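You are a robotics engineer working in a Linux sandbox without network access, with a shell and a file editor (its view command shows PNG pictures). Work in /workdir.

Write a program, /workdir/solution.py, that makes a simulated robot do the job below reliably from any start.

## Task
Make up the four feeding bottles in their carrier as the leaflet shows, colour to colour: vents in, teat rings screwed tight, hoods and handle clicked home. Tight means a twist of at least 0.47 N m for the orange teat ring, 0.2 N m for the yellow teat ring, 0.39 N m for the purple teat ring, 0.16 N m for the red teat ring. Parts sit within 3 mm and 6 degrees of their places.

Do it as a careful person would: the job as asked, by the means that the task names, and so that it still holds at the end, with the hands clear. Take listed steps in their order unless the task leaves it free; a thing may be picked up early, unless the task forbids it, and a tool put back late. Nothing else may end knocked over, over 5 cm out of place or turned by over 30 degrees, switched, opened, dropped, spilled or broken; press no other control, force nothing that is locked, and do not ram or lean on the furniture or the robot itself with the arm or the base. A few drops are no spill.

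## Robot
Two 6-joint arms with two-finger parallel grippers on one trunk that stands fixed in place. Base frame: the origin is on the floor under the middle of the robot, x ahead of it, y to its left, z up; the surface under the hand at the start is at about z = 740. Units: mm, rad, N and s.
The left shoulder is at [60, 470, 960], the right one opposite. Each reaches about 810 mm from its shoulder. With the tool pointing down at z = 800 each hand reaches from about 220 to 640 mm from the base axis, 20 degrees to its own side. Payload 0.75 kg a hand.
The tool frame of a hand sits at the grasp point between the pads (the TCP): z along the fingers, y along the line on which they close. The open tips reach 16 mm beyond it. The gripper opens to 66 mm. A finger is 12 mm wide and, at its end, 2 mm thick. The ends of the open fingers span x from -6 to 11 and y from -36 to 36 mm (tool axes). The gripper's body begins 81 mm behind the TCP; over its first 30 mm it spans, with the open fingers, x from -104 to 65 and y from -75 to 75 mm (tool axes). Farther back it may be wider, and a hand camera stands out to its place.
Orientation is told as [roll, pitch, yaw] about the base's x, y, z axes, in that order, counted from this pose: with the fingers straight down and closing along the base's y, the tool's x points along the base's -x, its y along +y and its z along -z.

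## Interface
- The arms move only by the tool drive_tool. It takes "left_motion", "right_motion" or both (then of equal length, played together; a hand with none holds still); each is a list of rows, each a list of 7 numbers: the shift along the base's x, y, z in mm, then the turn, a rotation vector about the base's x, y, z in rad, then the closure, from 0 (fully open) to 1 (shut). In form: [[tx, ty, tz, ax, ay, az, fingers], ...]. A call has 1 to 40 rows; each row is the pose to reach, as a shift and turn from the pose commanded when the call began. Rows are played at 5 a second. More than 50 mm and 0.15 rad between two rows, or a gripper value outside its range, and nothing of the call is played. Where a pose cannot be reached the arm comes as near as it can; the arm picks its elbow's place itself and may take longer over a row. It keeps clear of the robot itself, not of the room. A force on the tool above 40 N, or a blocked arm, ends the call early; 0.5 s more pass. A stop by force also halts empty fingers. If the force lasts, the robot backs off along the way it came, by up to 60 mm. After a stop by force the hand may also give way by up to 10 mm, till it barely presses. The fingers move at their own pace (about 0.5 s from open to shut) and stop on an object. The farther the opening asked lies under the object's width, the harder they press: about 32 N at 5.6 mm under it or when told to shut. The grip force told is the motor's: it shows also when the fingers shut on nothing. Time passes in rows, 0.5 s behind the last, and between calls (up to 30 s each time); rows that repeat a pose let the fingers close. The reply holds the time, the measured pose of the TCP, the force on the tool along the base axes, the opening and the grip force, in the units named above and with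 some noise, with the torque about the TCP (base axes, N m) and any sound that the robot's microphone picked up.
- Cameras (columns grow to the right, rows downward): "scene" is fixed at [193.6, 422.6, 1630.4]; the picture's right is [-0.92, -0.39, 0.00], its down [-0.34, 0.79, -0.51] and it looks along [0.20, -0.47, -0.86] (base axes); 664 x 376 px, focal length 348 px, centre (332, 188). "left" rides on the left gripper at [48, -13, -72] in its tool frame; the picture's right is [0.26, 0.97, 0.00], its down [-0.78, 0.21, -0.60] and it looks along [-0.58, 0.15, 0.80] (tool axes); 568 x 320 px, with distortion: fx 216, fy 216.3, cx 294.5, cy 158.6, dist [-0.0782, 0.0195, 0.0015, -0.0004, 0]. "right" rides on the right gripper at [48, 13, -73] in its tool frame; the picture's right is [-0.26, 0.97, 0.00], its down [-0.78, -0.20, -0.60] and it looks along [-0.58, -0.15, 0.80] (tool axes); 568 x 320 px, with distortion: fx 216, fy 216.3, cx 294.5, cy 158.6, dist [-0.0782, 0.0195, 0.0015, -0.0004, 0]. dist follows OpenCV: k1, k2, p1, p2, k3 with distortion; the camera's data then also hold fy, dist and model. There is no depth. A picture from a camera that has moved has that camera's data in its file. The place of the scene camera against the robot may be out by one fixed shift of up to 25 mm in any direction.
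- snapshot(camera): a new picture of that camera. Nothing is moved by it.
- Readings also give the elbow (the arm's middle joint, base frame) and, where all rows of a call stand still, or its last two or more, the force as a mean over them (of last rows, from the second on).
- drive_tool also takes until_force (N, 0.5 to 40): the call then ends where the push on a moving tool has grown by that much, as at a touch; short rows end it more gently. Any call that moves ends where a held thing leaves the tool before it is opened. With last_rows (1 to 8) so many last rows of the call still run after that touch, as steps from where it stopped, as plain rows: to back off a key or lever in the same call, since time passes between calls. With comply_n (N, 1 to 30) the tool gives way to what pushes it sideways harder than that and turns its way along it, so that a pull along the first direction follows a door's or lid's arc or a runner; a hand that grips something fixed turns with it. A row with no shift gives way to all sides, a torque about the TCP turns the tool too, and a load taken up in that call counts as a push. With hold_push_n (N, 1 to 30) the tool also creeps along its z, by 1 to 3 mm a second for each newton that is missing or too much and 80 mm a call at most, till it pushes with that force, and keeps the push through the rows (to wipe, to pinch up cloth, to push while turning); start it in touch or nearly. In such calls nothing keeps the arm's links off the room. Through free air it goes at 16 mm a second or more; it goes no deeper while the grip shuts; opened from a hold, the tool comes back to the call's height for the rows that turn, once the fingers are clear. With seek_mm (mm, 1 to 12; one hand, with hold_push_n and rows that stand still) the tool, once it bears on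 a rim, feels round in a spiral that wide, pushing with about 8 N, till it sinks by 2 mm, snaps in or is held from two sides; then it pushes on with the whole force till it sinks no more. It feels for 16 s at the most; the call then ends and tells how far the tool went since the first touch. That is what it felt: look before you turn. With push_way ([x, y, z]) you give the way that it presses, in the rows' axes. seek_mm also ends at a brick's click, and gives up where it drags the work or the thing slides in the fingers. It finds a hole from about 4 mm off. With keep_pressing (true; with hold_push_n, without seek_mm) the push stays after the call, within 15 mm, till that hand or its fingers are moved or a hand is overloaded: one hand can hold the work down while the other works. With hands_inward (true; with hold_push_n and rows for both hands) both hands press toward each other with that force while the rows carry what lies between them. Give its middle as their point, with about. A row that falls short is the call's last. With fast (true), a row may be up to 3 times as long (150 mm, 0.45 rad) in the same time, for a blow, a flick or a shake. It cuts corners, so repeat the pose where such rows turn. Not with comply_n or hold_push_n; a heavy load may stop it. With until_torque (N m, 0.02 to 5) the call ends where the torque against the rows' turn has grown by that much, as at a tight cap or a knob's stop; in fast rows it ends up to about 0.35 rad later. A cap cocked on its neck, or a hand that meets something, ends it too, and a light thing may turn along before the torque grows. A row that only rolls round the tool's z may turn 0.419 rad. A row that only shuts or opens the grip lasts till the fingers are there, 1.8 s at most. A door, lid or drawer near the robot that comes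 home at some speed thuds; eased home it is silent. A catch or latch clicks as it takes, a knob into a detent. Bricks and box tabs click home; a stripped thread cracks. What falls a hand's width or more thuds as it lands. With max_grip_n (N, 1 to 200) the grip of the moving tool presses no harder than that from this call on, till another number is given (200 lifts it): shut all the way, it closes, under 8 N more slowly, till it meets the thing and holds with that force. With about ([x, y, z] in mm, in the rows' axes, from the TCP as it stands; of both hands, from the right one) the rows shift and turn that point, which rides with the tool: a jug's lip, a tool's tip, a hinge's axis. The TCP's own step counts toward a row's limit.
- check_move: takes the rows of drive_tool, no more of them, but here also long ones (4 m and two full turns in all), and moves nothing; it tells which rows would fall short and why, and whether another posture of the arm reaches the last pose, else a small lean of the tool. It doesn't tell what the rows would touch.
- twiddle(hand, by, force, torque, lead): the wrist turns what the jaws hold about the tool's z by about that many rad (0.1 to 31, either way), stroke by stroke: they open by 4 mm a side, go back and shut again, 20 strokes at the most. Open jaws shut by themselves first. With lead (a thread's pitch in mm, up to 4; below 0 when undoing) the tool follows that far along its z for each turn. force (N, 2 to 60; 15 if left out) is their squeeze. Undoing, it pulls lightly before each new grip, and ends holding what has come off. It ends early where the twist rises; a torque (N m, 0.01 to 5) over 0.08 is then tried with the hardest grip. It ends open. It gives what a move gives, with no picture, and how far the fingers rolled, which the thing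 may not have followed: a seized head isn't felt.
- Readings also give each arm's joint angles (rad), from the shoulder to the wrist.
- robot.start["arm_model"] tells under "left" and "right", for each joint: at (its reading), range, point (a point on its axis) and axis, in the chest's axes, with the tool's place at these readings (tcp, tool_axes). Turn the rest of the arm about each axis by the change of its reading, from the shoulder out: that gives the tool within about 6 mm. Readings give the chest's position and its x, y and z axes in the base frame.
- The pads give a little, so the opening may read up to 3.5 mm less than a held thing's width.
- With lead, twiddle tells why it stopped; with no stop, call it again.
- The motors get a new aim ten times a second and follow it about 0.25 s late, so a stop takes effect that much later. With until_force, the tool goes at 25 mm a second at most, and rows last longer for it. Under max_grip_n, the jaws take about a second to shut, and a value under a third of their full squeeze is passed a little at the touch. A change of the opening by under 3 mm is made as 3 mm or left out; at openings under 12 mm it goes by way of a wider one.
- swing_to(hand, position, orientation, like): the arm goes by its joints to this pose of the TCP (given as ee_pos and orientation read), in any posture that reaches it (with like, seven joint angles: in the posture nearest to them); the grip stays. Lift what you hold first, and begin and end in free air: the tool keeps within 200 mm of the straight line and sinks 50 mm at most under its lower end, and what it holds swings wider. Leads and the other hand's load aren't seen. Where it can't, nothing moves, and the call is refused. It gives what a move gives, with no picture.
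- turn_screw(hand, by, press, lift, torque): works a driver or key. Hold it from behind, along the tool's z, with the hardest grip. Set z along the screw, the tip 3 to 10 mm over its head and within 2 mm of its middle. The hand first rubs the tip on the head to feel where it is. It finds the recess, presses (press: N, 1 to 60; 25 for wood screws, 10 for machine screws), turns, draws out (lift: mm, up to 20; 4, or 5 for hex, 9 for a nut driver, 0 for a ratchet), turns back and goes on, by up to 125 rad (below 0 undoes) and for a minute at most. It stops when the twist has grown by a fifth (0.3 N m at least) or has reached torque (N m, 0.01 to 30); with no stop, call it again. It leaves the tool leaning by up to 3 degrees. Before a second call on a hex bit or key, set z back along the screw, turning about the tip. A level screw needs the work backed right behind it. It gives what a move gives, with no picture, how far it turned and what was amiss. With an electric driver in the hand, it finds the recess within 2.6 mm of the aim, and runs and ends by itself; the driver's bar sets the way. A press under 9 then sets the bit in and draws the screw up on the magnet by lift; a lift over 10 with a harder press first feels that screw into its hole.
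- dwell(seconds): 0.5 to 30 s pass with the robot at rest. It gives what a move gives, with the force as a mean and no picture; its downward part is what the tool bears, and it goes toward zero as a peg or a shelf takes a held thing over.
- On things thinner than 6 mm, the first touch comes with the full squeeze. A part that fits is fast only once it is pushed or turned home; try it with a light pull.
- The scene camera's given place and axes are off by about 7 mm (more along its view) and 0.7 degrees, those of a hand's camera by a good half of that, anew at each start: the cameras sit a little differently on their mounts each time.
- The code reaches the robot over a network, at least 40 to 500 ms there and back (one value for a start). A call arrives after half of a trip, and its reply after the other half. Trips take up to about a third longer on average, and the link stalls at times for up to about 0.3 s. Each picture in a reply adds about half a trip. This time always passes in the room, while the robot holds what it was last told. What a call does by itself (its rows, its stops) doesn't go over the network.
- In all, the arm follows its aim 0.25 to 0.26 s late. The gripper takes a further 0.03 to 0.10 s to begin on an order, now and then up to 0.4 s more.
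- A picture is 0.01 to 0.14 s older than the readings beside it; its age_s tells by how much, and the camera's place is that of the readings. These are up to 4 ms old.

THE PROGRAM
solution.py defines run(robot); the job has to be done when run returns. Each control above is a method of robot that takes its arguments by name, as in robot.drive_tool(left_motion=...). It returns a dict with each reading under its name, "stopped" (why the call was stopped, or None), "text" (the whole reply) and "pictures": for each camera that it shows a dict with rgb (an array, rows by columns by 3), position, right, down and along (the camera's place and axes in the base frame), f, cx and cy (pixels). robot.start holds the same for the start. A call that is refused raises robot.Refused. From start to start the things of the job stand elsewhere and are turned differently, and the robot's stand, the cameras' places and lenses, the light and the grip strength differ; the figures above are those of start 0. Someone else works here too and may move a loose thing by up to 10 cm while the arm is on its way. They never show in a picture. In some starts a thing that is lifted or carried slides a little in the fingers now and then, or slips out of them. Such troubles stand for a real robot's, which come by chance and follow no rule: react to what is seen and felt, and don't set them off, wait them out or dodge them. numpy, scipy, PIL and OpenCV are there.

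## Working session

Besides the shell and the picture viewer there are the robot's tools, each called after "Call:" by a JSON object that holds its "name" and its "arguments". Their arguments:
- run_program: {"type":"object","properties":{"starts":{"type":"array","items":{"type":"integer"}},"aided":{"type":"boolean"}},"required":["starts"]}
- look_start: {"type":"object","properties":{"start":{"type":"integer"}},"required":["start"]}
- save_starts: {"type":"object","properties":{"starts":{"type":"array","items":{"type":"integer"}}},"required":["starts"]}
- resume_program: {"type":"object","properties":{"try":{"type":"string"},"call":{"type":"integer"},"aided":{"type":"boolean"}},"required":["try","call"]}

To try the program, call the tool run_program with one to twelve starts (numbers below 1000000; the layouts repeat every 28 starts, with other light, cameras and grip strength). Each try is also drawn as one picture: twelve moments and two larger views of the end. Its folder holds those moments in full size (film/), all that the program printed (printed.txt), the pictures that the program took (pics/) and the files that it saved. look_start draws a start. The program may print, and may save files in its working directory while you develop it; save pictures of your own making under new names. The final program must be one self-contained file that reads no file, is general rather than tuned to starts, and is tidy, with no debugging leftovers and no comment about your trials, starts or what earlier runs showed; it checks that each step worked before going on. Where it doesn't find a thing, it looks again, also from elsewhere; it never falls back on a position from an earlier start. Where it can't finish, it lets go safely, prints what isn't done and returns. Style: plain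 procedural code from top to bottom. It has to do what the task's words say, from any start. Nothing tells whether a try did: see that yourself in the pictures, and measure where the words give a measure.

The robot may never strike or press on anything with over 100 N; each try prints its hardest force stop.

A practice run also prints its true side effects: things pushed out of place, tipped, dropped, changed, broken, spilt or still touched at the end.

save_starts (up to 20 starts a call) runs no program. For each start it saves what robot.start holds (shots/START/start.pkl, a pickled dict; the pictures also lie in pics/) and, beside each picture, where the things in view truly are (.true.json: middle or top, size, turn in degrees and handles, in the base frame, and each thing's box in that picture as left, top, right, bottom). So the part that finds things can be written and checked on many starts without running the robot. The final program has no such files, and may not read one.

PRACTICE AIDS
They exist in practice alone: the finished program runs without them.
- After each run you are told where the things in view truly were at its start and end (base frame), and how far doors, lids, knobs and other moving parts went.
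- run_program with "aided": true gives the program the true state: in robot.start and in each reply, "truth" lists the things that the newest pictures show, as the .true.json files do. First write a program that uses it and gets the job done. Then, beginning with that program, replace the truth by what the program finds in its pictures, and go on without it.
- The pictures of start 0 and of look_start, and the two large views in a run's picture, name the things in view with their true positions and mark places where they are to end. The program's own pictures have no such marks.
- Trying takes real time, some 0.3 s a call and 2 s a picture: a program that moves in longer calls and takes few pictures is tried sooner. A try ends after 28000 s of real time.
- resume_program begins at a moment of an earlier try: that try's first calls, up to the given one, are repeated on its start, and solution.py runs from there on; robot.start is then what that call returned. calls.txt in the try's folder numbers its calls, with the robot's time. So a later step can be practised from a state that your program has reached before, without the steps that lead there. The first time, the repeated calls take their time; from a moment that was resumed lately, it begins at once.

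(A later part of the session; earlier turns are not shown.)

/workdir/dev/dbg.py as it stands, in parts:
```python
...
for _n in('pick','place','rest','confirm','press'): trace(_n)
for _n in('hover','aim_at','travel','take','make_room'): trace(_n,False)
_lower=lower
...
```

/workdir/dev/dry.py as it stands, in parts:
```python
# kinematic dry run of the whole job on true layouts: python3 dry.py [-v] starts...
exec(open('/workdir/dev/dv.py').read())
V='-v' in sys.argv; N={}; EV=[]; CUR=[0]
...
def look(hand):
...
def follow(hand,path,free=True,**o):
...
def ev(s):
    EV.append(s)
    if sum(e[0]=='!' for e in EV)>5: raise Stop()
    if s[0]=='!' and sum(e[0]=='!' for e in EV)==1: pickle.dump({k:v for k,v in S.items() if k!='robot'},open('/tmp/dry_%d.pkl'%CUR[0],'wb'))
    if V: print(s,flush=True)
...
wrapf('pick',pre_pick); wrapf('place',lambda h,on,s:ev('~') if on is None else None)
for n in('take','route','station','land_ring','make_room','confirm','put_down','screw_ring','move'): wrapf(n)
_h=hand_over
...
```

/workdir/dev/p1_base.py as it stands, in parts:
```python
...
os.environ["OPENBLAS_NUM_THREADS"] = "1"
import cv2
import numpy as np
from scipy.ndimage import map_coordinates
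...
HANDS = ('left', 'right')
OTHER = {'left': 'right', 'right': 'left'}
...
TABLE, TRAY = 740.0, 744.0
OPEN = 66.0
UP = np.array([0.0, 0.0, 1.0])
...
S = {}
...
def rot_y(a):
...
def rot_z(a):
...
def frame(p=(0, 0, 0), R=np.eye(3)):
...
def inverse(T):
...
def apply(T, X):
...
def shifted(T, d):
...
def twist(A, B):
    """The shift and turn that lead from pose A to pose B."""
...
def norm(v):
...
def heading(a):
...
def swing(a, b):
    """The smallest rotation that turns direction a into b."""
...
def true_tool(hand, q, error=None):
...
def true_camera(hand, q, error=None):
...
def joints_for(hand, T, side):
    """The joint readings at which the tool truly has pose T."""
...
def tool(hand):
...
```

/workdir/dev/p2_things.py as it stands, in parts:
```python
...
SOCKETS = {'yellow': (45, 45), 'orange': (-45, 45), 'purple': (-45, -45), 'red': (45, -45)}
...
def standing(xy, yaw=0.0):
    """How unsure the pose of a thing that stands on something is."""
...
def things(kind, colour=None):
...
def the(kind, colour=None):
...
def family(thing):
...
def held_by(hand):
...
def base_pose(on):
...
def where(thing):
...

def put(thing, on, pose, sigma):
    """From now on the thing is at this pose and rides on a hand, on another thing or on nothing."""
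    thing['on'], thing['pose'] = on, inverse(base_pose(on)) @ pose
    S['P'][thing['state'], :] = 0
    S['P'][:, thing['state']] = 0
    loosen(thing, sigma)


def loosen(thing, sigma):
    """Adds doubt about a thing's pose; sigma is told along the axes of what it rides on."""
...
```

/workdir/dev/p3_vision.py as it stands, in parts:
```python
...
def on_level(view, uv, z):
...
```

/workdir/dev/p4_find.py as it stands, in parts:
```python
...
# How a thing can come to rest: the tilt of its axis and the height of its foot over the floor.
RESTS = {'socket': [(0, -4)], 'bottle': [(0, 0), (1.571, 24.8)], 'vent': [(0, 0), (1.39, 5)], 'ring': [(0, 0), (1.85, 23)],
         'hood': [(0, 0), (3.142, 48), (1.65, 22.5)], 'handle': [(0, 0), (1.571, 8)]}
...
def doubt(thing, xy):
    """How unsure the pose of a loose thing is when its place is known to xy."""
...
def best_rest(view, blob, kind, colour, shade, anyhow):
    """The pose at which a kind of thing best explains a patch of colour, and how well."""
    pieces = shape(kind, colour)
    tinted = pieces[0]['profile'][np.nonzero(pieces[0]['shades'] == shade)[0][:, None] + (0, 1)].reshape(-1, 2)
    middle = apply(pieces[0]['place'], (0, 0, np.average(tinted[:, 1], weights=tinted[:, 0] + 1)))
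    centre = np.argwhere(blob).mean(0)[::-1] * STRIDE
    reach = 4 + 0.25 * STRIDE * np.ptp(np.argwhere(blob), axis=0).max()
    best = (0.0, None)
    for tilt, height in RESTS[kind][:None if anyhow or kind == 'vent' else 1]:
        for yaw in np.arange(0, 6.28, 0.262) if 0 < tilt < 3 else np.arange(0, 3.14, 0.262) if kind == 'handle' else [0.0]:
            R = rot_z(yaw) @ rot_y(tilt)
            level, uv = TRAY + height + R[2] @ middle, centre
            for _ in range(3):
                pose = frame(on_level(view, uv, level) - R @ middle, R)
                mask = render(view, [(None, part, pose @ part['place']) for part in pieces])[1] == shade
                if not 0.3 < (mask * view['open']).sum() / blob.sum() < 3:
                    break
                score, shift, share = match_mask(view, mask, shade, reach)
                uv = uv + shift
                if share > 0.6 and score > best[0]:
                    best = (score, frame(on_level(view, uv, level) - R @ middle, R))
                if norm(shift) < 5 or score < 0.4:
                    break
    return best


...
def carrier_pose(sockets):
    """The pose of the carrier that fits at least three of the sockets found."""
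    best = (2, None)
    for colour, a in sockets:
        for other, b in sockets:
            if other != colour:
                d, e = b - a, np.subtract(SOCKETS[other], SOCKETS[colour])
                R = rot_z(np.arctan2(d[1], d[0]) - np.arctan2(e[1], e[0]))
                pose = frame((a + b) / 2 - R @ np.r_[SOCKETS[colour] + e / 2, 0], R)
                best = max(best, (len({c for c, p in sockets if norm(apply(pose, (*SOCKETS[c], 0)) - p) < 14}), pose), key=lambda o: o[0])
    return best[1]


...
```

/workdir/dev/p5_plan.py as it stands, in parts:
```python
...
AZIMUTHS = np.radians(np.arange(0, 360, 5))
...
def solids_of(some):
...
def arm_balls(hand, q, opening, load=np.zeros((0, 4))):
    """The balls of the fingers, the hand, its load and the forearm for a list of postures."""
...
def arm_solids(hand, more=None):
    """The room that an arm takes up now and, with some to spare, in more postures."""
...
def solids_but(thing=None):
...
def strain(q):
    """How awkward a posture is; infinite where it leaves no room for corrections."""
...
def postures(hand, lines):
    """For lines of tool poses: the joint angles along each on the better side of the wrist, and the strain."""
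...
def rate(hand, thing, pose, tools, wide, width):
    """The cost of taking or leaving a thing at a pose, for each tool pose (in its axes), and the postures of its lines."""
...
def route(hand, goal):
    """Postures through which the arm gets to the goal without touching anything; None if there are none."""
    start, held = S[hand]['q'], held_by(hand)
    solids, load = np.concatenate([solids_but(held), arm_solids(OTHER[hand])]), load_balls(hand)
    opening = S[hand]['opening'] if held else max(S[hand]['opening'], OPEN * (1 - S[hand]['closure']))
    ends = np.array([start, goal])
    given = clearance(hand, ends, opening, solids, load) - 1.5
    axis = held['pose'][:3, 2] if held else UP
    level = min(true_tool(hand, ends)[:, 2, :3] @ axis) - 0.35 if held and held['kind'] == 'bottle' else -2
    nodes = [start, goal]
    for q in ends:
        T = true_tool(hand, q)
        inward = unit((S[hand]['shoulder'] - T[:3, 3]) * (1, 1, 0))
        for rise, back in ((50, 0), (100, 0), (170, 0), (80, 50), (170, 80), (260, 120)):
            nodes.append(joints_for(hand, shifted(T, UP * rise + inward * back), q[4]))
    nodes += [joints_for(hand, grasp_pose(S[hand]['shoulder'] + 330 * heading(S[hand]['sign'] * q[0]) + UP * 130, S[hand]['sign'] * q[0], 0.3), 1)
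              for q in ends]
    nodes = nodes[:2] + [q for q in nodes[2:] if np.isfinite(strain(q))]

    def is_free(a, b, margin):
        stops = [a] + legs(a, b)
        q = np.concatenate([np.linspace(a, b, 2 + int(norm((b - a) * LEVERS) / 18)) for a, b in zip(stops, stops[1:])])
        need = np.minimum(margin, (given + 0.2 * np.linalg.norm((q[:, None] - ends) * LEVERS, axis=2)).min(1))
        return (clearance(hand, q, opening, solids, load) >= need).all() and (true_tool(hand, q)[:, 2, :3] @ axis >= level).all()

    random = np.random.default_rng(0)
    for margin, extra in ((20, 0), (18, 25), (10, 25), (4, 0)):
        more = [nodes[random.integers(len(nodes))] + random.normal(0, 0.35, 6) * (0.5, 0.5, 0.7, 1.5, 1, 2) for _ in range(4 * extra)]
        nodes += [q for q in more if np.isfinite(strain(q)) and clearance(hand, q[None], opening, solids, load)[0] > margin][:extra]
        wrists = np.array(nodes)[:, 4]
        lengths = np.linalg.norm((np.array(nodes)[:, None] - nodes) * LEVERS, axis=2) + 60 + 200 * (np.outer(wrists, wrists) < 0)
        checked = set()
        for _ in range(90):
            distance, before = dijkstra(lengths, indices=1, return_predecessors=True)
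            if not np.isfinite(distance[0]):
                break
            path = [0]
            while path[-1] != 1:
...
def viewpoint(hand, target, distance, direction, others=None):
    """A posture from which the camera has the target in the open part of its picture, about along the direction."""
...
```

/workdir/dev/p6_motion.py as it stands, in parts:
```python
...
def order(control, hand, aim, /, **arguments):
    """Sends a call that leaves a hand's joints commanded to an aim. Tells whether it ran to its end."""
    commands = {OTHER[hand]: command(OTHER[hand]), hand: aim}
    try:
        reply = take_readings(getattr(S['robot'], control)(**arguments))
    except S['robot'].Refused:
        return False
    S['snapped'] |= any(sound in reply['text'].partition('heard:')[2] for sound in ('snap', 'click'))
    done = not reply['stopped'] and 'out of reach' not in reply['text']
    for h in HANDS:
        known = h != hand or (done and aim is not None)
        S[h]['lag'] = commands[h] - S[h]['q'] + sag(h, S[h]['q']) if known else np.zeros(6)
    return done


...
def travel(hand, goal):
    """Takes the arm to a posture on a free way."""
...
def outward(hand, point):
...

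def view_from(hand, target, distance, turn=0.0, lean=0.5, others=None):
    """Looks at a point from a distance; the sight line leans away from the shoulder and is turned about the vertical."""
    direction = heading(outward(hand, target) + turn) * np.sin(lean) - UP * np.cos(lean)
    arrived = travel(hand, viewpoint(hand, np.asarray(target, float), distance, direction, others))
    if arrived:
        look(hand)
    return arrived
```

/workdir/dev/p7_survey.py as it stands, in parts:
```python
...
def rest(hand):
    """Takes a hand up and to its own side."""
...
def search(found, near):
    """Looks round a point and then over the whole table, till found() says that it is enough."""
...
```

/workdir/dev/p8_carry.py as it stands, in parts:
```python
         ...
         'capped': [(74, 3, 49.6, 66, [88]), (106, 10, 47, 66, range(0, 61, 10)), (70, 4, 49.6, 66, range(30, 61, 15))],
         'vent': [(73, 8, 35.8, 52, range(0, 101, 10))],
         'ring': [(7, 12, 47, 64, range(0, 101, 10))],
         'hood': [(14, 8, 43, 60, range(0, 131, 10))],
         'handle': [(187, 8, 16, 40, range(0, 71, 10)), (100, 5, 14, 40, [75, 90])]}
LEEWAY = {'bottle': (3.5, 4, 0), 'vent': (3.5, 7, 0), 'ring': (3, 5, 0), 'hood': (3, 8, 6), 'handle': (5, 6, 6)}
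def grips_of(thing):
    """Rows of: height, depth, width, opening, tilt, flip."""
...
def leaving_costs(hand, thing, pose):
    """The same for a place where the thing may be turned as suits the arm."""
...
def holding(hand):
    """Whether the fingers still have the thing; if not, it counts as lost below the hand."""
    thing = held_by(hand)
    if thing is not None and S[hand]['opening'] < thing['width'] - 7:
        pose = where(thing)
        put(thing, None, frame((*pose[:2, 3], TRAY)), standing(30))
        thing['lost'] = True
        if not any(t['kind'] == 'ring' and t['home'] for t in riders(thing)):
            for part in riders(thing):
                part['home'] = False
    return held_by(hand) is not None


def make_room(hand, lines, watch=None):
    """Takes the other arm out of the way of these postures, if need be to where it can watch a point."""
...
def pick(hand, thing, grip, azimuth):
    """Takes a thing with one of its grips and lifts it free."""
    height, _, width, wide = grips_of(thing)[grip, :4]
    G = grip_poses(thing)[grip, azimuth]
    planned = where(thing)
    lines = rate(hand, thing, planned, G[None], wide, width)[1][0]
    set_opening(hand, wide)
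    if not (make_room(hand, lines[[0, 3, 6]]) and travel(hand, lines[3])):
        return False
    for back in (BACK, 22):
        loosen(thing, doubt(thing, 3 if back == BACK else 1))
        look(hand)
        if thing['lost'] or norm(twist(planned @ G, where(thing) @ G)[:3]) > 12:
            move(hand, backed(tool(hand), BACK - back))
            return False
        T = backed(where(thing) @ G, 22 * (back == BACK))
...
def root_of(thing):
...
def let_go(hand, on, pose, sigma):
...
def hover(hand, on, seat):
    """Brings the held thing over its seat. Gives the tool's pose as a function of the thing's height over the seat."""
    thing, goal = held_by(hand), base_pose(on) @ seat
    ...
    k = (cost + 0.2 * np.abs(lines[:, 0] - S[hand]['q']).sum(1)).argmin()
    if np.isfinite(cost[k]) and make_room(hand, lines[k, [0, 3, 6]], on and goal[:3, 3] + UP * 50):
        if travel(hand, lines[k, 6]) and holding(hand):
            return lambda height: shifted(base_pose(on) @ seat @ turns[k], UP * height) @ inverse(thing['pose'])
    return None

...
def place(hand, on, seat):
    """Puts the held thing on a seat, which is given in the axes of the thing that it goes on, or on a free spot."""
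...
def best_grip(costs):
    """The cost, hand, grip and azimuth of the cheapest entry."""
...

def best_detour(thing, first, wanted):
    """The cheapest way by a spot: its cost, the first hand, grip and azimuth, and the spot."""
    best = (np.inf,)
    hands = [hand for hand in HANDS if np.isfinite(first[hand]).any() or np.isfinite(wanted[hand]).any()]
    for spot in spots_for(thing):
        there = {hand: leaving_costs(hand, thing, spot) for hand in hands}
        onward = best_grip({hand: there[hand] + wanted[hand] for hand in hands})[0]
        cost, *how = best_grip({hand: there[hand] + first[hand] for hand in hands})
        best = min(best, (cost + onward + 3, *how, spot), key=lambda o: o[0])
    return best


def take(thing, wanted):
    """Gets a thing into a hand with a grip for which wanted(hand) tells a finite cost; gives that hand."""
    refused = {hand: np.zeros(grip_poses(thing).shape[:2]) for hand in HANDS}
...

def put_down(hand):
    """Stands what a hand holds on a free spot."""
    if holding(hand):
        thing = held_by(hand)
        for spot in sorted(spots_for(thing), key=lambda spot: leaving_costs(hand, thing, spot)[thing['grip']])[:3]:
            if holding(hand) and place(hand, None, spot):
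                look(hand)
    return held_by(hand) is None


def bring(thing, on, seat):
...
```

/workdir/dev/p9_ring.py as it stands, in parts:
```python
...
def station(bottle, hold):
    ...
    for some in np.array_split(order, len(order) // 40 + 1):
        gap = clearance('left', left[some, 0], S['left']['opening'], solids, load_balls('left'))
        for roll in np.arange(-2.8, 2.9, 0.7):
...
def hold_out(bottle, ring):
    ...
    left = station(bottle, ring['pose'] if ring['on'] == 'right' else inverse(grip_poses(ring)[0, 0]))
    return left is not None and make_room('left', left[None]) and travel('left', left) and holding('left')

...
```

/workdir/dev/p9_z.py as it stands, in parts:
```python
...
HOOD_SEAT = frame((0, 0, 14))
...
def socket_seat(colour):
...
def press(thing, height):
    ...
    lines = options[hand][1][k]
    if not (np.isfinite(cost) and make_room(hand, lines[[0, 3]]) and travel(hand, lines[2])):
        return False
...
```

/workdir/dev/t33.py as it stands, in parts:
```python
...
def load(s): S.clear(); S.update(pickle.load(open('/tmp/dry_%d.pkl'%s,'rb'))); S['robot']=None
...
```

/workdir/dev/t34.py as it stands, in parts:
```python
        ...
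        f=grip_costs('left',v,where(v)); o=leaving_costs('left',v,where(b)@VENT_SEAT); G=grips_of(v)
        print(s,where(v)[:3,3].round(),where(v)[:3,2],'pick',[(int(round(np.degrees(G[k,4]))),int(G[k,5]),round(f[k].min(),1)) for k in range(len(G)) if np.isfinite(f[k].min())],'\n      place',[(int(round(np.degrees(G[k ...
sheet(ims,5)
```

View /workdir/v/a.png

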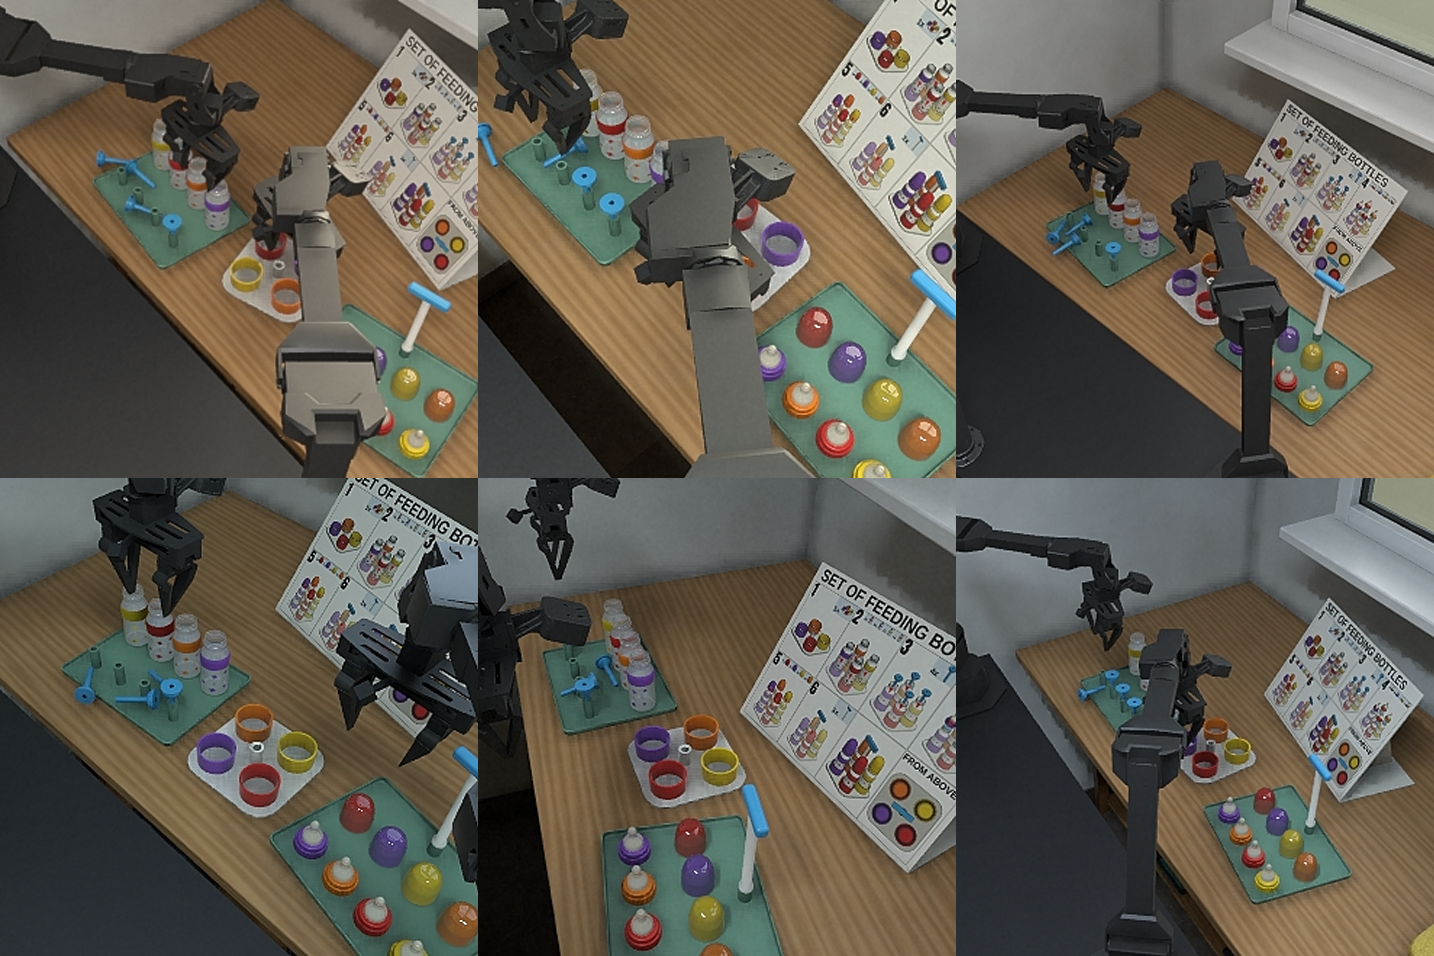

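```bash
cd /workdir; cat > dev/ed.py <<'EOF'
def sub(f,a,b,n=1):
    f='/workdir/dev/'+[x for x in __import__('os').listdir('/workdir/dev') if x.startswith(f)and x.endswith('.py')][0]
    s=open(f).read(); assert s.count(a)>=1,(f,a); assert n==0 or s.count(a)==1,('many',f,a); open(f,'w').write(s.replace(a,b))
def fn(f,name,new):
    import re
    f='/workdir/dev/'+[x for x in __import__('os').listdir('/workdir/dev') if x.startswith(f)and x.endswith('.py')][0]
    s=open(f).read(); m=re.search(r'^def %s\(.*?(?=^\S|\Z)'%name,s,re.S|re.M); a=m.start(); m2=re.compile(r'\n\n\n(?=\S)|\n*\Z').search(s,a)
    open(f,'w').write(s[:a]+new.strip('\n')+s[m2.start():] if new else s[:a]+s[m2.end():])
EOF
cd dev; python3 - <<'EOF'
from ed import *
fn('p5','load_balls','''
def lining(thing, pose):
    """Balls that line a thing and its riders at a pose."""
    balls = []
    for row in solids_of(family(thing)):
        axes, r = swing(UP, row[3:6]), min(row[6], 8.0)
        around = [heading(a) * (row[6] - r) for a in np.arange(0, 6.28, 0.785 if row[6] > 10 else 7)]
        along = np.linspace(-1, 1, 2 + int(row[7] / 12)) * max(row[7] - 0.7 * r, 0)
        X = np.array([row[:3] + axes @ (out + UP * z) for out in around for z in along])
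        balls.append(np.c_[apply(pose @ inverse(where(thing)), X), np.full(len(X), r)])
    return np.concatenate(balls)


def load_balls(hand):
    """The balls of what a hand holds, in the tool's axes."""
    return lining(held_by(hand), held_by(hand)['pose']) if held_by(hand) else np.zeros((0, 4))
''')
fn('p5','clearance','''
def gaps(balls, solids):
    """The gap between each ball and the nearest solid."""
    X, r, gap = balls[:, :3], balls[:, 3], np.full(len(balls), 30.0)
    reach = np.hypot(solids[:, 6], solids[:, 7]) + solids[:, 8] + 30
    for row, size in zip(solids, reach):
        near = np.nonzero(np.abs(X[:, 1] - row[1]) < size + r)[0]
        near = near[np.abs(X[near] - row[:3]).max(1) < size + r[near]]
        if len(near):
            d = X[near] - row[:3]
            along = d @ row[3:6]
            a, b = np.sqrt(np.maximum((d * d).sum(1) - along ** 2, 0)) - row[6], np.abs(along) - row[7]
            distance = np.hypot(np.maximum(a, 0), np.maximum(b, 0)) + np.minimum(np.maximum(a, b), 0) - row[8] - r[near]
            gap[near] = np.minimum(gap[near], distance)
    return gap


def clearance(hand, q, opening, solids, load=np.zeros((0, 4))):
    """For each posture: the least gap to the solids, the table, the leaflet, what may lie beside the work, and the robot's plate."""
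    balls = arm_balls(hand, q, opening, load).reshape(-1, 4)
    X = balls[:, :3]
    if 'desk' in S:
        x, y, z = apply(inverse(S['desk']), X).T
        sides = apply(inverse(S['desk']), [t['pose'][:3, 3] for t in S['things'] if t['on'] is None] + [tool(hand)[:3, 3]])[:, 1]
        beside = np.minimum(max(480, sides.max() + 140) - y, y - min(-480, sides.min() - 140))
        room = np.minimum.reduce([X[:, 2] - floor_under(X), 0.85 * (170 + 0.6 * z - x), np.maximum.reduce([beside, z - 110, -200 - x])])
    else:
        room = X[:, 2] - TRAY - 200
    room = np.minimum(room, np.maximum(X[:, 0] - 205, X[:, 2] - 818))
    return np.minimum(room - balls[:, 3], gaps(balls, solids)).reshape(len(q), -1).min(1)
''')
sub('p2','''def put(thing, on, pose, sigma):''','''def floor_under(X):
    """The height of the table or the tray under points."""
    on_tray = [(np.abs(apply(inverse(where(tray)), X)[..., :2]) < (112, 142)).all(-1) for tray in things('tray')]
    return np.where(np.any(on_tray, 0), TRAY, TABLE) if on_tray else TRAY


def put(thing, on, pose, sigma):''')
sub('p4',"level, uv = TRAY + height + R[2] @ middle, centre","level, uv = floor_under(on_level(view, centre, TRAY + 20)) + height + R[2] @ middle, centre")
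sub('p4',"'socket': [(0, -4)]","'socket': [(0, 0)]")
sub('p4',"pose = frame((a + b) / 2 - R @ np.r_[SOCKETS[colour] + e / 2, 0], R)","pose = frame(np.r_[((a + b) / 2)[:2] - R[:2, :2] @ (SOCKETS[colour] + e / 2), TABLE], R)")
sub('p8',"'vent': [(73, 8, 35.8, 52, range(0, 101, 10))],","'vent': [(73, 8, 35.8, 52, range(0, 101, 10)), (47, 11, 10, 26, [60, 80, 100]), (28, 12, 10, 26, [80, 100])],")
sub('p8',"(100, 5, 14, 40, [75, 90])]}","(162, 11, 14, 36, [50, 60, 75, 90]), (100, 11, 14, 36, [75, 90])]}")
fn('p8','spots_for','''
def spots_for(thing, lying):
    """Free places on the trays where a thing can stand, or lie, while it is gripped anew."""
    tilt, height = next(rest for rest in RESTS[thing['kind']] if (0 < rest[0] < 3) == lying)
    if not lying and thing['kind'] in ('vent', 'handle'):
        return []
    solids, spots = solids_but(thing), []
    for tray in things('tray'):
        xs = (50, 0) if tray['colour'] == 'left' else (-62, 15)
        for x, y, yaw in product(xs[:2 - lying], (-70, 0, 70) if lying else (-99, -66, 0, 66, 99), np.arange(0, 6.28, 0.785 if lying else 7)):
            R = rot_z(yaw) @ rot_y(tilt)
            spot = where(tray) @ frame(np.array([x, y, height]) - R[:, 2] * (1, 1, 0) * thing['bulk'][-1, 2] / 2, R)
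            if gaps(lining(thing, spot), solids).min() > 6 and norm(twist(where(thing), spot)[:3]) > 30:
                spots.append(spot)
    return spots
''')
sub('p1',"import cv2\n","from itertools import product\nimport cv2\n")
fn('p8','best_detour','''
def best_detour(thing, first, wanted):
    """The cheapest way by a spot: its cost, the first hand, grip and azimuth, and the spot."""
    best = (np.inf,)
    for lying in (False, True):
        for spot in spots_for(thing, lying):
            if best[0] < (12 if lying else 6):
                break
            there = {hand: leaving_costs(hand, thing, spot) for hand in HANDS}
            onward = best_grip({hand: there[hand] + wanted[hand] for hand in HANDS})[0]
            cost, *how = best_grip({hand: there[hand] + first[hand] for hand in HANDS})
            best = min(best, (cost + min(onward, 40 + 20 * lying) + 3 + 3 * lying, *how, spot), key=lambda o: o[0])
    return best
''')
sub('p8','''            pose = where(thing)
            pose = frame((*pose[:2, 3], seat[2, 3]), swing(pose[:3, 2], UP) @ pose[:3, :3]) if on is None else aim(0) @ thing['pose']
            let_go(hand, on, pose, standing(2) if on is None else np.array([1.0, 1.0, 2.0, 2.0, 2.0, 0]))
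            if on is not None:
                loosen(root_of(on), doubt(root_of(on), 1.5))
            return True''','''            pose = aim(0) @ thing['pose']
            if on is None:
                let_go(hand, None, shifted(pose, (where(thing) - pose)[:3, 3] * (1, 1, 0)), np.zeros(6))
            else:
                let_go(hand, on, pose, np.array([1.0, 1.0, 2.0, 2.0, 2.0, 0]))
            loosen(root_of(thing), doubt(root_of(thing), 2))
            return True''')
fn('p8','put_down','''
def put_down(hand):
    """Stands or lays what a hand holds on a free spot."""
    thing = held_by(hand)
    for lying in (False, True):
        for spot in spots_for(thing, lying) if holding(hand) else []:
            if holding(hand) and leaving_costs(hand, thing, spot)[thing['grip']] < 8 and place(hand, None, spot):
                look(hand)
    return held_by(hand) is None
''')
fn('p8','make_room','''
def in_the_way(other, lines):
    return clearance(other, S[other]['q'][None], OPEN, arm_solids(OTHER[other], lines))[0] < 5


def approach(hand, goal, lines):
    """Takes an arm to a posture, the other one out of its way and clear of the postures that will follow."""
    if in_the_way(OTHER[hand], lines):
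        rest(OTHER[hand])
    return travel(hand, goal) or (not S['reply']['stopped'] and rest(OTHER[hand]) and travel(hand, goal))


def watch(hand, point, lines):
    """Takes an empty hand to where its camera sees a point, clear of the other arm's postures."""
    Y = apply(inverse(true_camera(hand, S[hand]['q'])), point)
    if not (held_by(hand) or norm(Y) < 480 and abs(Y[0]) < 0.6 * Y[2] and -0.62 < Y[1] / Y[2] < -0.15):
        travel(hand, viewpoint(hand, point, 370, heading(outward(hand, point)) * 0.81 - UP * 0.58, lines))
''')
sub('p8',"if not (make_room(hand, lines[[0, 3, 6]]) and travel(hand, lines[3])):","if not approach(hand, lines[3], lines[[0, 3, 6]]):")
sub('p8','''    if np.isfinite(cost[k]) and make_room(hand, lines[k, [0, 3, 6]], on and goal[:3, 3] + UP * 50):
        if travel(hand, lines[k, 6]) and holding(hand):
            return lambda height: shifted(base_pose(on) @ seat @ turns[k], UP * height) @ inverse(thing['pose'])
    return None''','''    if not (np.isfinite(cost[k]) and approach(hand, lines[k, 6], lines[k, [0, 3, 6]]) and holding(hand)):
        return None
    if on is not None:
        watch(OTHER[hand], goal[:3, 3] + UP * 50, lines[k, [0, 3, 6]])
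    return lambda height: shifted(base_pose(on) @ seat @ turns[k], UP * height) @ inverse(thing['pose'])''')
sub('p9_r',"make_room('left', left[None]) and travel('left', left)","approach('left', left, left[None])")
sub('p9_z',"make_room(hand, lines[[0, 3]]) and travel(hand, lines[2])","approach(hand, lines[2], lines[[0, 3]])")
sub('p6',"def view_from(hand, target, distance, turn=0.0, lean=0.5, others=None):","def view_from(hand, target, distance, turn, lean):")
sub('p6',"distance, direction, others))","distance, direction))")
sub('p6','''    for h in HANDS:
        known =''','''    for h in HANDS:
        holding(h)
        known =''')
sub('p5','''    random = np.random.default_rng(0)
    for margin, extra in ((20, 0), (18, 25), (10, 25), (4, 0)):
        more = [nodes[random.integers(len(nodes))] + random.normal(0, 0.35, 6) * (0.5, 0.5, 0.7, 1.5, 1, 2) for _ in range(4 * extra)]
        nodes += [q for q in more if np.isfinite(strain(q)) and clearance(hand, q[None], opening, solids, load)[0] > margin][:extra]
''','''    def scattered(n):
        """Postures with the tool somewhere above the straight way and turned about the vertical, and others near those known."""
        T, end = true_tool(hand, ends), random.integers(2, size=n)
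        points = T[0, :3, 3] + random.random((n, 1)) * (T[1] - T[0])[:3, 3] + random.uniform((-130, -80, 20), (60, 80, 260), (n, 3))
        q = joints_for(hand, frame(points, rot_z(random.normal(0, 0.6, n)) @ T[end, :3, :3]), ends[end, 4])
        near = np.array(nodes)[random.integers(len(nodes), size=n)] + random.normal(0, 0.35, (n, 6)) * (0.5, 0.5, 0.7, 1.5, 1, 2)
        q = random.permutation(np.concatenate([q, near]))
        return q[np.isfinite(strain(q)) & (true_tool(hand, q)[:, 2, :3] @ axis >= level)]

    random = np.random.default_rng(0)
    for margin, extra in ((20, 0), (18, 25), (10, 30), (4, 10)):
        more = scattered(80)
        nodes += list(more[clearance(hand, more, opening, solids, load) > margin][:extra])
''')
sub('dry',"'make_room',","'approach',")
sub('dbg',"'make_room')","'approach')")
EOF
grep -n "socket" p4_find.py; (timeout 1500 python3 dry.py $(seq 0 2 27) > /tmp/dryA.txt 2>&1 &) ; timeout 575 python3 dry.py $(seq 1 2 27) > /tmp/dryB.txt 2>&1; cat /tmp/dryA.txt /tmp/dryB.txt | sed -E 's/^ +([a-z]Bo:[lr]106[^ ]* ){4}/   /' | cut -c1-700
```

```text
6:RESTS = {'socket': [(0, 0)], 'bottle': [(0, 0), (1.571, 24.8)], 'vent': [(0, 0), (1.39, 5)], 'ring': [(0, 0), (1.85, 23)],
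79:    return kinds + ['socket'] * (colour is not None and all(t['lost'] for t in things('carrier')))
82:def carrier_pose(sockets):
83:    """The pose of the carrier that fits at least three of the sockets found."""
85:    for colour, a in sockets:
86:        for other, b in sockets:
91:                best = max(best, (len({c for c, p in sockets if norm(apply(pose, (*SOCKETS[c], 0)) - p) < 14}), pose), key=lambda o: o[0])
111:    sockets = []
122:            if kind == 'socket':
123:                sockets.append((colour, pose[:3, 3]))
128:    pose = carrier_pose(sockets)
== 0 OK {'pick': 25, 'call': 363, 't': 957, 'look': 187, 'swing': 10} cpu 60
   Ve:l73/60 Ve:r73/40 Ve:l73/50 Ve:l73/80 pBo:r106/50 ~ pBo:l74/88 pRi:r7/0 ~ pBo:r106/50 oBo:l106/40 ~ oBo:l74/88 oRi:r7/0 ~ oBo:l106/40 rBo:l74/88 rRi:r7/0 yBo:l74/88 yRi:r7/0 rHo:r14/50 pHo:r14/30f yHo:r14/30f oHo:r14/10 Ha:r187/40f
== 2 OK {'pick': 25, 'call': 374, 't': 1012, 'look': 187, 'swing': 16} cpu 71
   Ve:l73/0 Ve:l73/80 Ve:l73/70 Ve:l73/80 yBo:l106/0 ~ yBo:l74/88 yRi:r7/0 ~ yBo:l106/0 oBo:l74/88 oRi:r7/0 rBo:l106/0 ~ rBo:l74/88 rRi:r7/0 ~ rBo:l106/0 pBo:l74/88 pRi:r7/0 oHo:r14/50 pHo:l14/30f yHo:r14/30f rHo:r14/20f Ha:r187/40
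== 4 OK {'pick': 25, 'call': 360, 't': 953, 'look': 187, 'swing': 10} cpu 49
   Ve:l73/60f Ve:l73/90 Ve:l73/100 Ve:l73/50f<7> rBo:l106/50 ~ rBo:l74/88 rRi:r7/0 ~ rBo:l106/60 pBo:l106/40 ~ pBo:l74/88 pRi:r7/0 ~ pBo:l106/40 yBo:l74/88 yRi:r7/0 oBo:l74/88 oRi:r7/0 yHo:r14/40f oHo:r14/30f rHo:r14/30 pHo:r14/10 Ha:r187/40
== 6 OK {'pick': 25, 'call': 360, 't': 957, 'look': 187, 'swing': 10} cpu 59
   Ve:l73/40 Ve:l73/50f<5> Ve:l73/50f<6> Ve:l73/60<6> yBo:l106/40 ~ yBo:l74/88 yRi:r7/0 ~ yBo:l106/40 rBo:l106/30 ~ rBo:l74/88 rRi:r7/0 ~ rBo:l106/30 oBo:l74/88 oRi:r7/0 pBo:l74/88 pRi:r7/0 oHo:r14/40f yHo:r14/30f pHo:r14/30f rHo:r14/10 Ha:r187/50f
== 8 OK {'pick': 25, 'call': 364, 't': 963, 'look': 187, 'swing': 14} cpu 73
   Ve:l73/30 Ve:l73/100 Ve:l73/80 Ve:l73/80 yBo:l106/20 ~ yBo:l74/88 yRi:r7/0 ~ yBo:l106/20 oBo:l74/88 oRi:r7/0 rBo:l106/10 ~ rBo:l74/88 rRi:r7/0 ~ rBo:l106/10 pBo:l74/88 pRi:r7/0 oHo:r14/40 pHo:r14/40f yHo:r14/30f rHo:r14/10 Ha:r187/40
== 10 OK {'pick': 26, 'call': 383, 't': 1022, 'look': 192, 'swing': 16} cpu 73
   Ve:l73/10 Ve:l73/80f Ve:l73/70 Ve:l73/80 oBo:l106/10 ~ oBo:l74/88 oRi:r7/0 ~ oBo:l106/10 pBo:l74/88 pRi:r7/0 yBo:l106/0 ~ yBo:l74/88 yRi:r7/0 ~ yBo:l106/0 rBo:l74/88 rRi:r7/0 pHo:r14/0 ~ pHo:l14/30 rHo:r14/50 oHo:r14/50 yHo:r14/30 Ha:r162/60f
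== 12 OK {'pick': 25, 'call': 365, 't': 956, 'look': 187, 'swing': 12} cpu 63
   Ve:l73/60 Ve:r73/40 Ve:l73/90 Ve:l73/80 rBo:l106/60 ~ rBo:l74/88 rRi:r7/0 ~ rBo:l106/60 pBo:l106/40 ~ pBo:l74/88 pRi:r7/0 ~ pBo:l106/40 yBo:l74/88 yRi:r7/0 oBo:l74/88 oRi:r7/0 yHo:r14/40f rHo:r14/20 oHo:r14/20 pHo:r14/0 Ha:r187/30f
== 14 OK {'pick': 25, 'call': 372, 't': 1004, 'look': 187, 'swing': 16} cpu 78
   Ve:l73/20 Ve:l73/10 Ve:l73/70 Ve:l73/70 oBo:l106/20 ~ oBo:l74/88 oRi:r7/0 ~ oBo:l106/20 pBo:l74/88 pRi:r7/0 yBo:l106/0 ~ yBo:l74/88 yRi:r7/0 ~ yBo:l106/0 rBo:l74/88 rRi:r7/0 pHo:l14/40f rHo:r14/50 oHo:r14/50 yHo:r14/40f Ha:r162/60f
== 1 OPEN 17 {'pick': 1, 'call': 7, 't': 14, 'look': 3, 'Froute': 4, 'Fapproach': 1, 'Fplace': 1} cpu 14
    yBo:l106/60f !route(left) !route(left) !approach(left) !place(left,carrier) !route(left) !route(left)
== 3 OK {'pick': 25, 'call': 363, 't': 960, 'look': 187, 'swing': 10} cpu 75
   Ve:l73/30 Ve:l73/20 Ve:l73/80 Ve:l73/90 oBo:l106/30 ~ oBo:l74/88 oRi:r7/0 ~ oBo:l106/30 yBo:l106/10 ~ yBo:l74/88 yRi:r7/0 ~ yBo:l106/10 pBo:l74/88 pRi:r7/0 rBo:l74/88 rRi:r7/0 pHo:r14/40f rHo:r14/20f oHo:r14/10 yHo:r14/0 Ha:r187/40f
== 5 OPEN 5 {'pick': 52, 'call': 633, 't': 1372, 'look': 312, 'swing': 8, 'Ftake': 4} cpu 380
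   Ve:l73/40f Ve:l73/30 Ve:l73/30f Ve:l73/80f yBo:l106/40 ~ yBo:l74/88 yRi:r7/0 ~ yBo:l106/40 oBo:l74/88 oRi:r7/0 rBo:l106/20 ~ rBo:l74/88 rRi:r7/0 ~ rBo:l106/20 pBo:l74/88 pRi:r7/0 oHo:r14/0 ~ oHo:r14/0 ~ oHo:r14/0 ~ oHo:r14/0 ~ oHo:r14/0 ~ oHo:r14/0 ~ oHo:r14/0 ~ oHo:r14/0 ~ !take(orange hood) oHo:r14/0 ~ oHo:r14/0 ~ oHo:r14/0 ~ oHo:r14/0 ~ oHo:r14/0 ~ oHo:r14/0 ~ oHo:r14/0 ~ oHo:r14/0 ~ !take(orange hood) oHo:r14/0 ~ oHo:r14/0 ~ oHo:r14/0 ~ oHo:r14/0 ~ oHo:r14/0 ~ oHo:r14/0 ~ oHo:r14/0 ~ oHo:r14/0 ~ !take(orange hood) oHo:r14/0 ~ oHo:r14/0 ~ oHo:r14/0 ~ oHo:r14/0 ~ oHo:r14/0 ~ oHo:r14/0 ~ oHo:r14/0 ~ oHo:r14/0 ~ !take(orange hood)
== 7 OK {'pick': 25, 'call': 360, 't': 934, 'look': 187, 'swing': 10} cpu 74
   Ve:l73/40 Ve:l73/20 Ve:l73/20 Ve:l73/70 yBo:l106/30 ~ yBo:l74/88 yRi:r7/0 ~ yBo:l106/30 rBo:l106/20 ~ rBo:l74/88 rRi:r7/0 ~ rBo:l106/20 oBo:l74/88 oRi:r7/0 pBo:l74/88 pRi:r7/0 oHo:r14/50 pHo:r14/40f yHo:r14/40f rHo:r14/20f Ha:r187/50
== 9 OPEN 17 {'pick': 1, 'call': 7, 't': 14, 'look': 3, 'Froute': 4, 'Fapproach': 1, 'Fplace': 1} cpu 11
    rBo:l106/60f !route(left) !route(left) !approach(left) !place(left,carrier) !route(left) !route(left)
```

```bash
cd /workdir/dev; pkill -f dry.py; cat > t36.py <<'EOF'
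exec(open('/workdir/dev/t33.py').read())
for s in (1,9):
    load(s); hand='left'; thing=held_by(hand); goal=where(the('carrier'))@socket_seat(thing['colour'])
    turns=frame(R=rot_z(AZIMUTHS)); cost,lines=rate(hand,thing,goal,turns@inverse(thing['pose']),thing['wide'],thing['width'])
    k=(cost+0.2*np.abs(lines[:,0]-S[hand]['q']).sum(1)).argmin()
    ends=np.array([S[hand]['q'],lines[k,6]])
    print(s,'q',ends,cost[k],np.isfinite(cost).sum(),'right',tool('right')[:3,3],'left',tool('left')[:3,3],goal[:3,3],clearance(hand,ends,36,solids_but(thing),load_balls(hand)))
load(5); h=the('hood','orange'); seat=where(the('ring','orange'))@HOOD_SEAT; print(seat[:3,3],where(the('carrier'))[:3,3],[where(t)[:3,3] for t in things('tray')])
G=grips_of(h); f=lambda c:[(int(round(np.degrees(G[k,4]))),int(G[k,5]),round(c[k].min(),1)) for k in range(len(G)) if np.isfinite(c[k].min())]
for hand in HANDS: print(hand,f(leaving_costs(hand,h,seat)))
for sp in spots_for(h,False): print(sp[:3,3].round(),[f(leaving_costs(hand,h,sp))[:4] for hand in HANDS])
EOF
python3 t36.py
```

```text
1 q [[ 0.03  0.81  1.27  0.78  1.79  0.79]
 [ 0.98  0.98  0.87 -1.02  0.55 -1.91]] 1.072669665629003 4 right [ 353.4 -221.5  994.9] left [471.34 318.89 877.39] [544. -81. 746.] [5.41 9.6 ]
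9 q [[ 0.06  0.72  1.45  0.93  1.56  0.88]
 [ 0.96  0.97  0.88 -1.03  0.57 -1.89]] 1.0148315824503373 5 right [ 374.1 -184.5  985.6] left [477.24 285.2  877.39] [555.19 -68.88 746.  ] [16.27  9.6 ]
[572.21 109.78 859.  ] [528.  64. 740.] [array([479.59, 347.08, 744.  ]), array([ 488.53, -276.31,  744.  ])]
left [(20, 0, np.float64(2.3)), (20, 1, np.float64(2.5)), (30, 0, np.float64(1.8)), (30, 1, np.float64(2.0)), (40, 0, np.float64(2.0)), (40, 1, np.float64(2.0)), (50, 0, np.float64(2.2)), (50, 1, np.float64(2.1)), (60, 0, np.float64(2.2)), (60, 1, np.float64(2.1)), (70, 0, np.float64(2.2)), (70, 1, np.float64(2.2)), (80, 0, np.float64(2.3)), (80, 1, np.float64(2.4)), (90, 0, np.float64(2.4)), (90, 1, np.float64(2.7)), (100, 0, np.float64(2.5)), (110, 0, np.float64(3.5))]
right []
[523. 245. 744.] [[(0, 0, np.float64(1.3)), (10, 0, np.float64(1.7)), (10, 1, np.float64(1.6)), (20, 0, np.float64(2.0))], []]
[525. 278. 744.] [[(0, 0, np.float64(1.3)), (10, 0, np.float64(1.7)), (10, 1, np.float64(1.6)), (20, 0, np.float64(2.0))], []]
[530. 344. 744.] [[(0, 0, np.float64(1.3)), (10, 0, np.float64(1.7)), (10, 1, np.float64(1.6)), (20, 0, np.float64(2.1))], []]
[534. 410. 744.] [[(0, 0, np.float64(1.3)), (10, 0, np.float64(1.7)), (10, 1, np.float64(1.6)), (20, 0, np.float64(2.1))], []]
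[536. 443. 744.] [[(0, 0, np.float64(1.3)), (10, 0, np.float64(1.7)), (10, 1, np.float64(1.6)), (20, 0, np.float64(2.1))], []]
[474. 248. 744.] [[(0, 0, np.float64(1.3)), (10, 0, np.float64(1.7)), (10, 1, np.float64(1.6)), (20, 0, np.float64(2.1))], []]
[476. 281. 744.] [[(0, 0, np.float64(1.3)), (10, 0, np.float64(1.7)), (10, 1, np.float64(1.6)), (20, 0, np.float64(2.1))], []]
[480. 347. 744.] [[(0, 0, np.float64(1.3)), (10, 0, np.float64(1.7)), (10, 1, np.float64(1.6)), (20, 0, np.float64(2.1))], []]
[484. 413. 744.] [[(0, 0, np.float64(1.3)), (10, 0, np.float64(1.7)), (10, 1, np.float64(1.6)), (20, 0, np.float64(2.1))], []]
[486. 446. 744.] [[(0, 0, np.float64(1.3)), (10, 0, np.float64(1.7)), (10, 1, np.float64(1.6)), (20, 0, np.float64(2.2))], []]
[ 409. -362.  744.] [[], [(0, 0, np.float64(1.3)), (10, 0, np.float64(1.8)), (10, 1, np.float64(1.6)), (20, 0, np.float64(2.2))]]
[ 415. -330.  744.] [[], [(0, 0, np.float64(1.3)), (10, 0, np.float64(1.8)), (10, 1, np.float64(1.6)), (20, 0, np.float64(2.2))]]
[ 428. -265.  744.] [[], [(0, 0, np.float64(1.3)), (10, 0, np.float64(1.7)), (10, 1, np.float64(1.6)), (20, 0, np.float64(2.1))]]
[ 446. -168.  744.] [[], [(0, 0, np.float64(1.3)), (10, 0, np.float64(1.7)), (10, 1, np.float64(1.6)), (20, 0, np.float64(2.1))]]
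[ 491. -344.  744.] [[], [(0, 0, np.float64(1.3)), (10, 0, np.float64(1.7)), (10, 1, np.float64(1.7)), (20, 0, np.float64(2.1))]]
```

```bash
cd /workdir/dev; python3 - <<'EOF'
from ed import *
s=open('p5_plan.py').read()
a=s.index('    def scattered(n):'); b=s.index('    random = np.random.default_rng(0)')
s=s[:a]+'''    def scattered(n):
        """Postures somewhere above the straight way, with a bottle held upright, and others near those known."""
        noise = random.normal(0, 0.3, (2, n, 6)) * (0.5, 0.5, 0.7, 1.5, 1, 2)
        q = start + random.random((n, 1)) * (goal - start) + noise[0]
        T = shifted(true_tool(hand, q), UP * random.uniform(0, 200, (n, 1)))
        if level > 0:
            T[:, :3, :3] = [swing(R @ axis, UP) @ R for R in T[:, :3, :3]]
        q = random.permutation(np.r_[joints_for(hand, T, q[:, 4]), np.array(nodes)[random.integers(len(nodes), size=n)] + noise[1]])
        return q[np.isfinite(strain(q)) & (true_tool(hand, q)[:, 2, :3] @ axis >= level)]

'''+s[b:]
open('p5_plan.py','w').write(s)
sub('p5',"@ axis) - 0.35 if held","@ axis) - 0.45 if held")
fn('p8','spots_for','''
def spots_for(thing, lying):
    """Free places on and between the trays where a thing can stand, or lie, while it is gripped anew."""
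    tilt, height = next(rest for rest in RESTS[thing['kind']] if (0 < rest[0] < 3) == lying)
    if not lying and thing['kind'] in ('vent', 'handle'):
        return []
    left, right = where(the('tray', 'left')), where(the('tray', 'right'))
    points = [apply(left, (50, y, 0)) for y in (0, -70, 70)] + [apply(right, (-20, y, 0)) for y in (0, 70, -70)]
    if not lying:
        points += [apply(left, (x, y, 0)) for x in (0, 50) for y in (-105, 105)] + [apply(right, (x, y, 0)) for x in (-62, 20) for y in (99, 33, -33)]
        points += [share * apply(left, (x, -140, 0)) + (1 - share) * apply(right, (x, 140, 0)) for share in (0.15, 0.85, 0.3, 0.7, 0.5) for x in (-75, 0)]
    solids, spots = solids_but(thing), []
    for point, yaw in product(points, np.arange(0, 6.28, 0.785 if lying else 7)):
        R = rot_z(yaw) @ rot_y(tilt)
        spot = frame(np.r_[point[:2] - R[:2, 2] * thing['bulk'][-1, 2] / 2, floor_under(point) + height], R)
        if gaps(lining(thing, spot), solids).min() > 6 and norm(twist(where(thing), spot)[:3]) > 30:
            spots.append(spot)
    return spots
''')
sub('dry',"if sum(e[0]=='!' for e in EV)>5:","if sum(e[0]=='!' for e in EV)>5 or N.get('pick',0)>33:")
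EOF
cat > dryall.sh <<'EOF'
#!/bin/bash
cd /workdir/dev; echo "$@" | tr ' ' '\n' | xargs -P2 -I{} sh -c 'python3 dry.py {} > /tmp/dry_{}.txt 2>&1'
for s in "$@"; do cat /tmp/dry_$s.txt | sed -E "s/^ +([a-z]Bo:[lr]106[^ ]* ){4}/   /; s/[a-z]Bo:l106[^ ]* ~ [a-z]Bo:l74.88 [a-z]Ri:r7.0 ~ [a-z]Bo:l106[^ ]*/LONG/g; s/[a-z]Bo:l74.88 [a-z]Ri:r7.0/SHORT/g; s/'//g" | cut -c1-500; done
EOF
chmod +x dryall.sh; timeout 578 ./dryall.sh 1 9 5 16 17 18 19 20 21 22 23 24 25 26
```

```text
== 1 OK {pick: 25, call: 364, t: 938, look: 187, swing: 8} cpu 69
   Ve:r73/40 Ve:l73/40 Ve:l73/80 Ve:l73/70f<6> yBo:r106/20 ~ SHORT ~ yBo:r106/20 rBo:r106/10 ~ SHORT ~ rBo:r106/10 SHORT SHORT oHo:r14/40 yHo:r14/30f pHo:r14/30f rHo:r14/10 Ha:r187/40
== 9 OK {pick: 26, call: 374, t: 957, look: 192, swing: 8} cpu 71
   Ve:l73/50 Ve:l73/50 Ve:r73/40 Ve:l73/80f rBo:r106/30 ~ SHORT ~ rBo:r106/30 pBo:r106/10 ~ pBo:l74/88 pRi:r7/40f ~ pRi:r7/0 ~ pBo:r106/10 SHORT SHORT yHo:r14/40f rHo:r14/30f oHo:r14/20 pHo:r14/10 Ha:r187/30
== 5 OK {pick: 27, call: 377, t: 972, look: 192, swing: 10, Froute: 2, Fapproach: 1, Fpick: 1} cpu 61
   Ve:l73/40f Ve:l73/30 Ve:l73/30f Ve:l73/80f LONG SHORT LONG SHORT oHo:r14/0 ~ oHo:l14/30 pHo:r14/50 yHo:r14/50 rHo:r14/30f !route(right) !route(right) !approach(right) !pick(right,red hood) rHo:r14/30f Ha:r187/70
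== 16 OK {pick: 27, call: 386, t: 1003, look: 197, swing: 10} cpu 73
   Ve:r73/40 Ve:l73/90 Ve:l28/80 ~ Ve:l73/80 Ve:l47/100f<13> ~ Ve:l73/80 pBo:r106/20 ~ SHORT ~ pBo:r106/20 oBo:r106/10 ~ SHORT ~ oBo:r106/10 SHORT SHORT rHo:r14/30f pHo:r14/20f yHo:r14/10f oHo:r14/0 Ha:r187/30f
== 17 OK {pick: 24, call: 348, t: 901, look: 182, swing: 4} cpu 45
   Ve:l73/60 Ve:l73/40f Ve:l73/30 Ve:l73/80 pBo:r106/50 ~ SHORT ~ pBo:r106/40 oBo:l74/88<6> oRi:r7/0 SHORT SHORT rHo:r14/0 ~ rHo:l14/30 pHo:r14/50 yHo:r14/50 oHo:r14/30f Ha:r187/70f
== 18 OK {pick: 26, call: 376, t: 975, look: 192, swing: 10} cpu 78
   Ve:l73/60f Ve:l73/40f Ve:l73/90 Ve:l47/100f ~ Ve:l73/80 pBo:r106/20 ~ SHORT ~ pBo:r106/20 rBo:l74/88<6> rRi:r7/0 oBo:r106/10 ~ SHORT ~ oBo:r106/10 SHORT rHo:r14/50 yHo:r14/30f pHo:r14/30f oHo:r14/10 Ha:r187/40f
== 19 OK {pick: 26, call: 372, t: 974, look: 192, swing: 10} cpu 65
   Ve:l73/30 Ve:l73/40 Ve:l73/90 Ve:l28/100f ~ Ve:l73/80 LONG SHORT rBo:r106/10 ~ SHORT ~ rBo:r106/10 SHORT oHo:r14/40 pHo:r14/40f yHo:r14/30f rHo:r14/20f Ha:r187/40
== 20 OK {pick: 25, call: 357, t: 927, look: 187, swing: 6} cpu 62
   Ve:l73/50 Ve:l73/40 Ve:l73/30 Ve:l73/90f<8> yBo:r106/30 ~ SHORT ~ yBo:r106/30 SHORT rBo:r106/10 ~ SHORT ~ rBo:r106/10 SHORT oHo:r14/40 pHo:r14/30f yHo:r14/20 rHo:r14/0 Ha:r187/30
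== 21 OK {pick: 26, call: 373, t: 975, look: 192, swing: 10} cpu 68
   Ve:l73/20 Ve:l73/0 Ve:l73/100 Ve:l47/100f ~ Ve:l73/70 LONG LONG SHORT SHORT rHo:r14/40f yHo:r14/20f pHo:r14/20f oHo:r14/0 Ha:r187/30
== 22 OK {pick: 27, call: 395, t: 1023, look: 197, swing: 12} cpu 70
   Ve:l73/40f Ve:l73/20 Ve:l73/80 Ve:l73/100 LONG SHORT rBo:l74/88<8> rRi:r7/0 SHORT oHo:r14/0 ~ oHo:l14/20 pHo:r14/10 ~ pHo:l14/0 yHo:r14/0 ~ yHo:l14/30 rHo:r14/50 Ha:r162/90 ~ Ha:l162/50<6>
== 23 OK {pick: 26, call: 375, t: 978, look: 192, swing: 10} cpu 62
   Ve:l73/60f Ve:r73/40 Ve:l73/80 Ve:l73/80<7> rBo:r106/20 ~ SHORT ~ rBo:r106/20 yBo:l74/88<6> yRi:r7/0 pBo:r106/0 ~ pBo:l74/88 pRi:r7/20f ~ pRi:r7/0 ~ pBo:r106/0 SHORT yHo:r14/40f oHo:r14/20 rHo:r14/10 pHo:r14/0 Ha:r187/30f
== 24 OK {pick: 25, call: 371, t: 1003, look: 187, swing: 12} cpu 66
   Ve:l73/0 Ve:l73/80f Ve:l73/70 Ve:l73/80 LONG SHORT LONG SHORT pHo:l14/40f rHo:r14/40f oHo:r14/30f yHo:r14/20f Ha:r162/60f
== 25 OPEN 10 {pick: 7, call: 82, t: 195, look: 49, swing: 2, Ftake: 4} cpu 47
   Ve:l73/40 Ve:l73/80<7> Ve:l73/70<8> !take(vent) !take(vent) !take(vent) !take(vent)
== 26 OK {pick: 26, call: 375, t: 983, look: 192, swing: 14} cpu 59
   Ve:l73/30 Ve:l73/80<10> Ve:l47/100f ~ Ve:l73/70 Ve:l73/80 LONG LONG SHORT SHORT oHo:r14/40 pHo:r14/20f yHo:r14/20f rHo:r14/0 Ha:r187/30
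```

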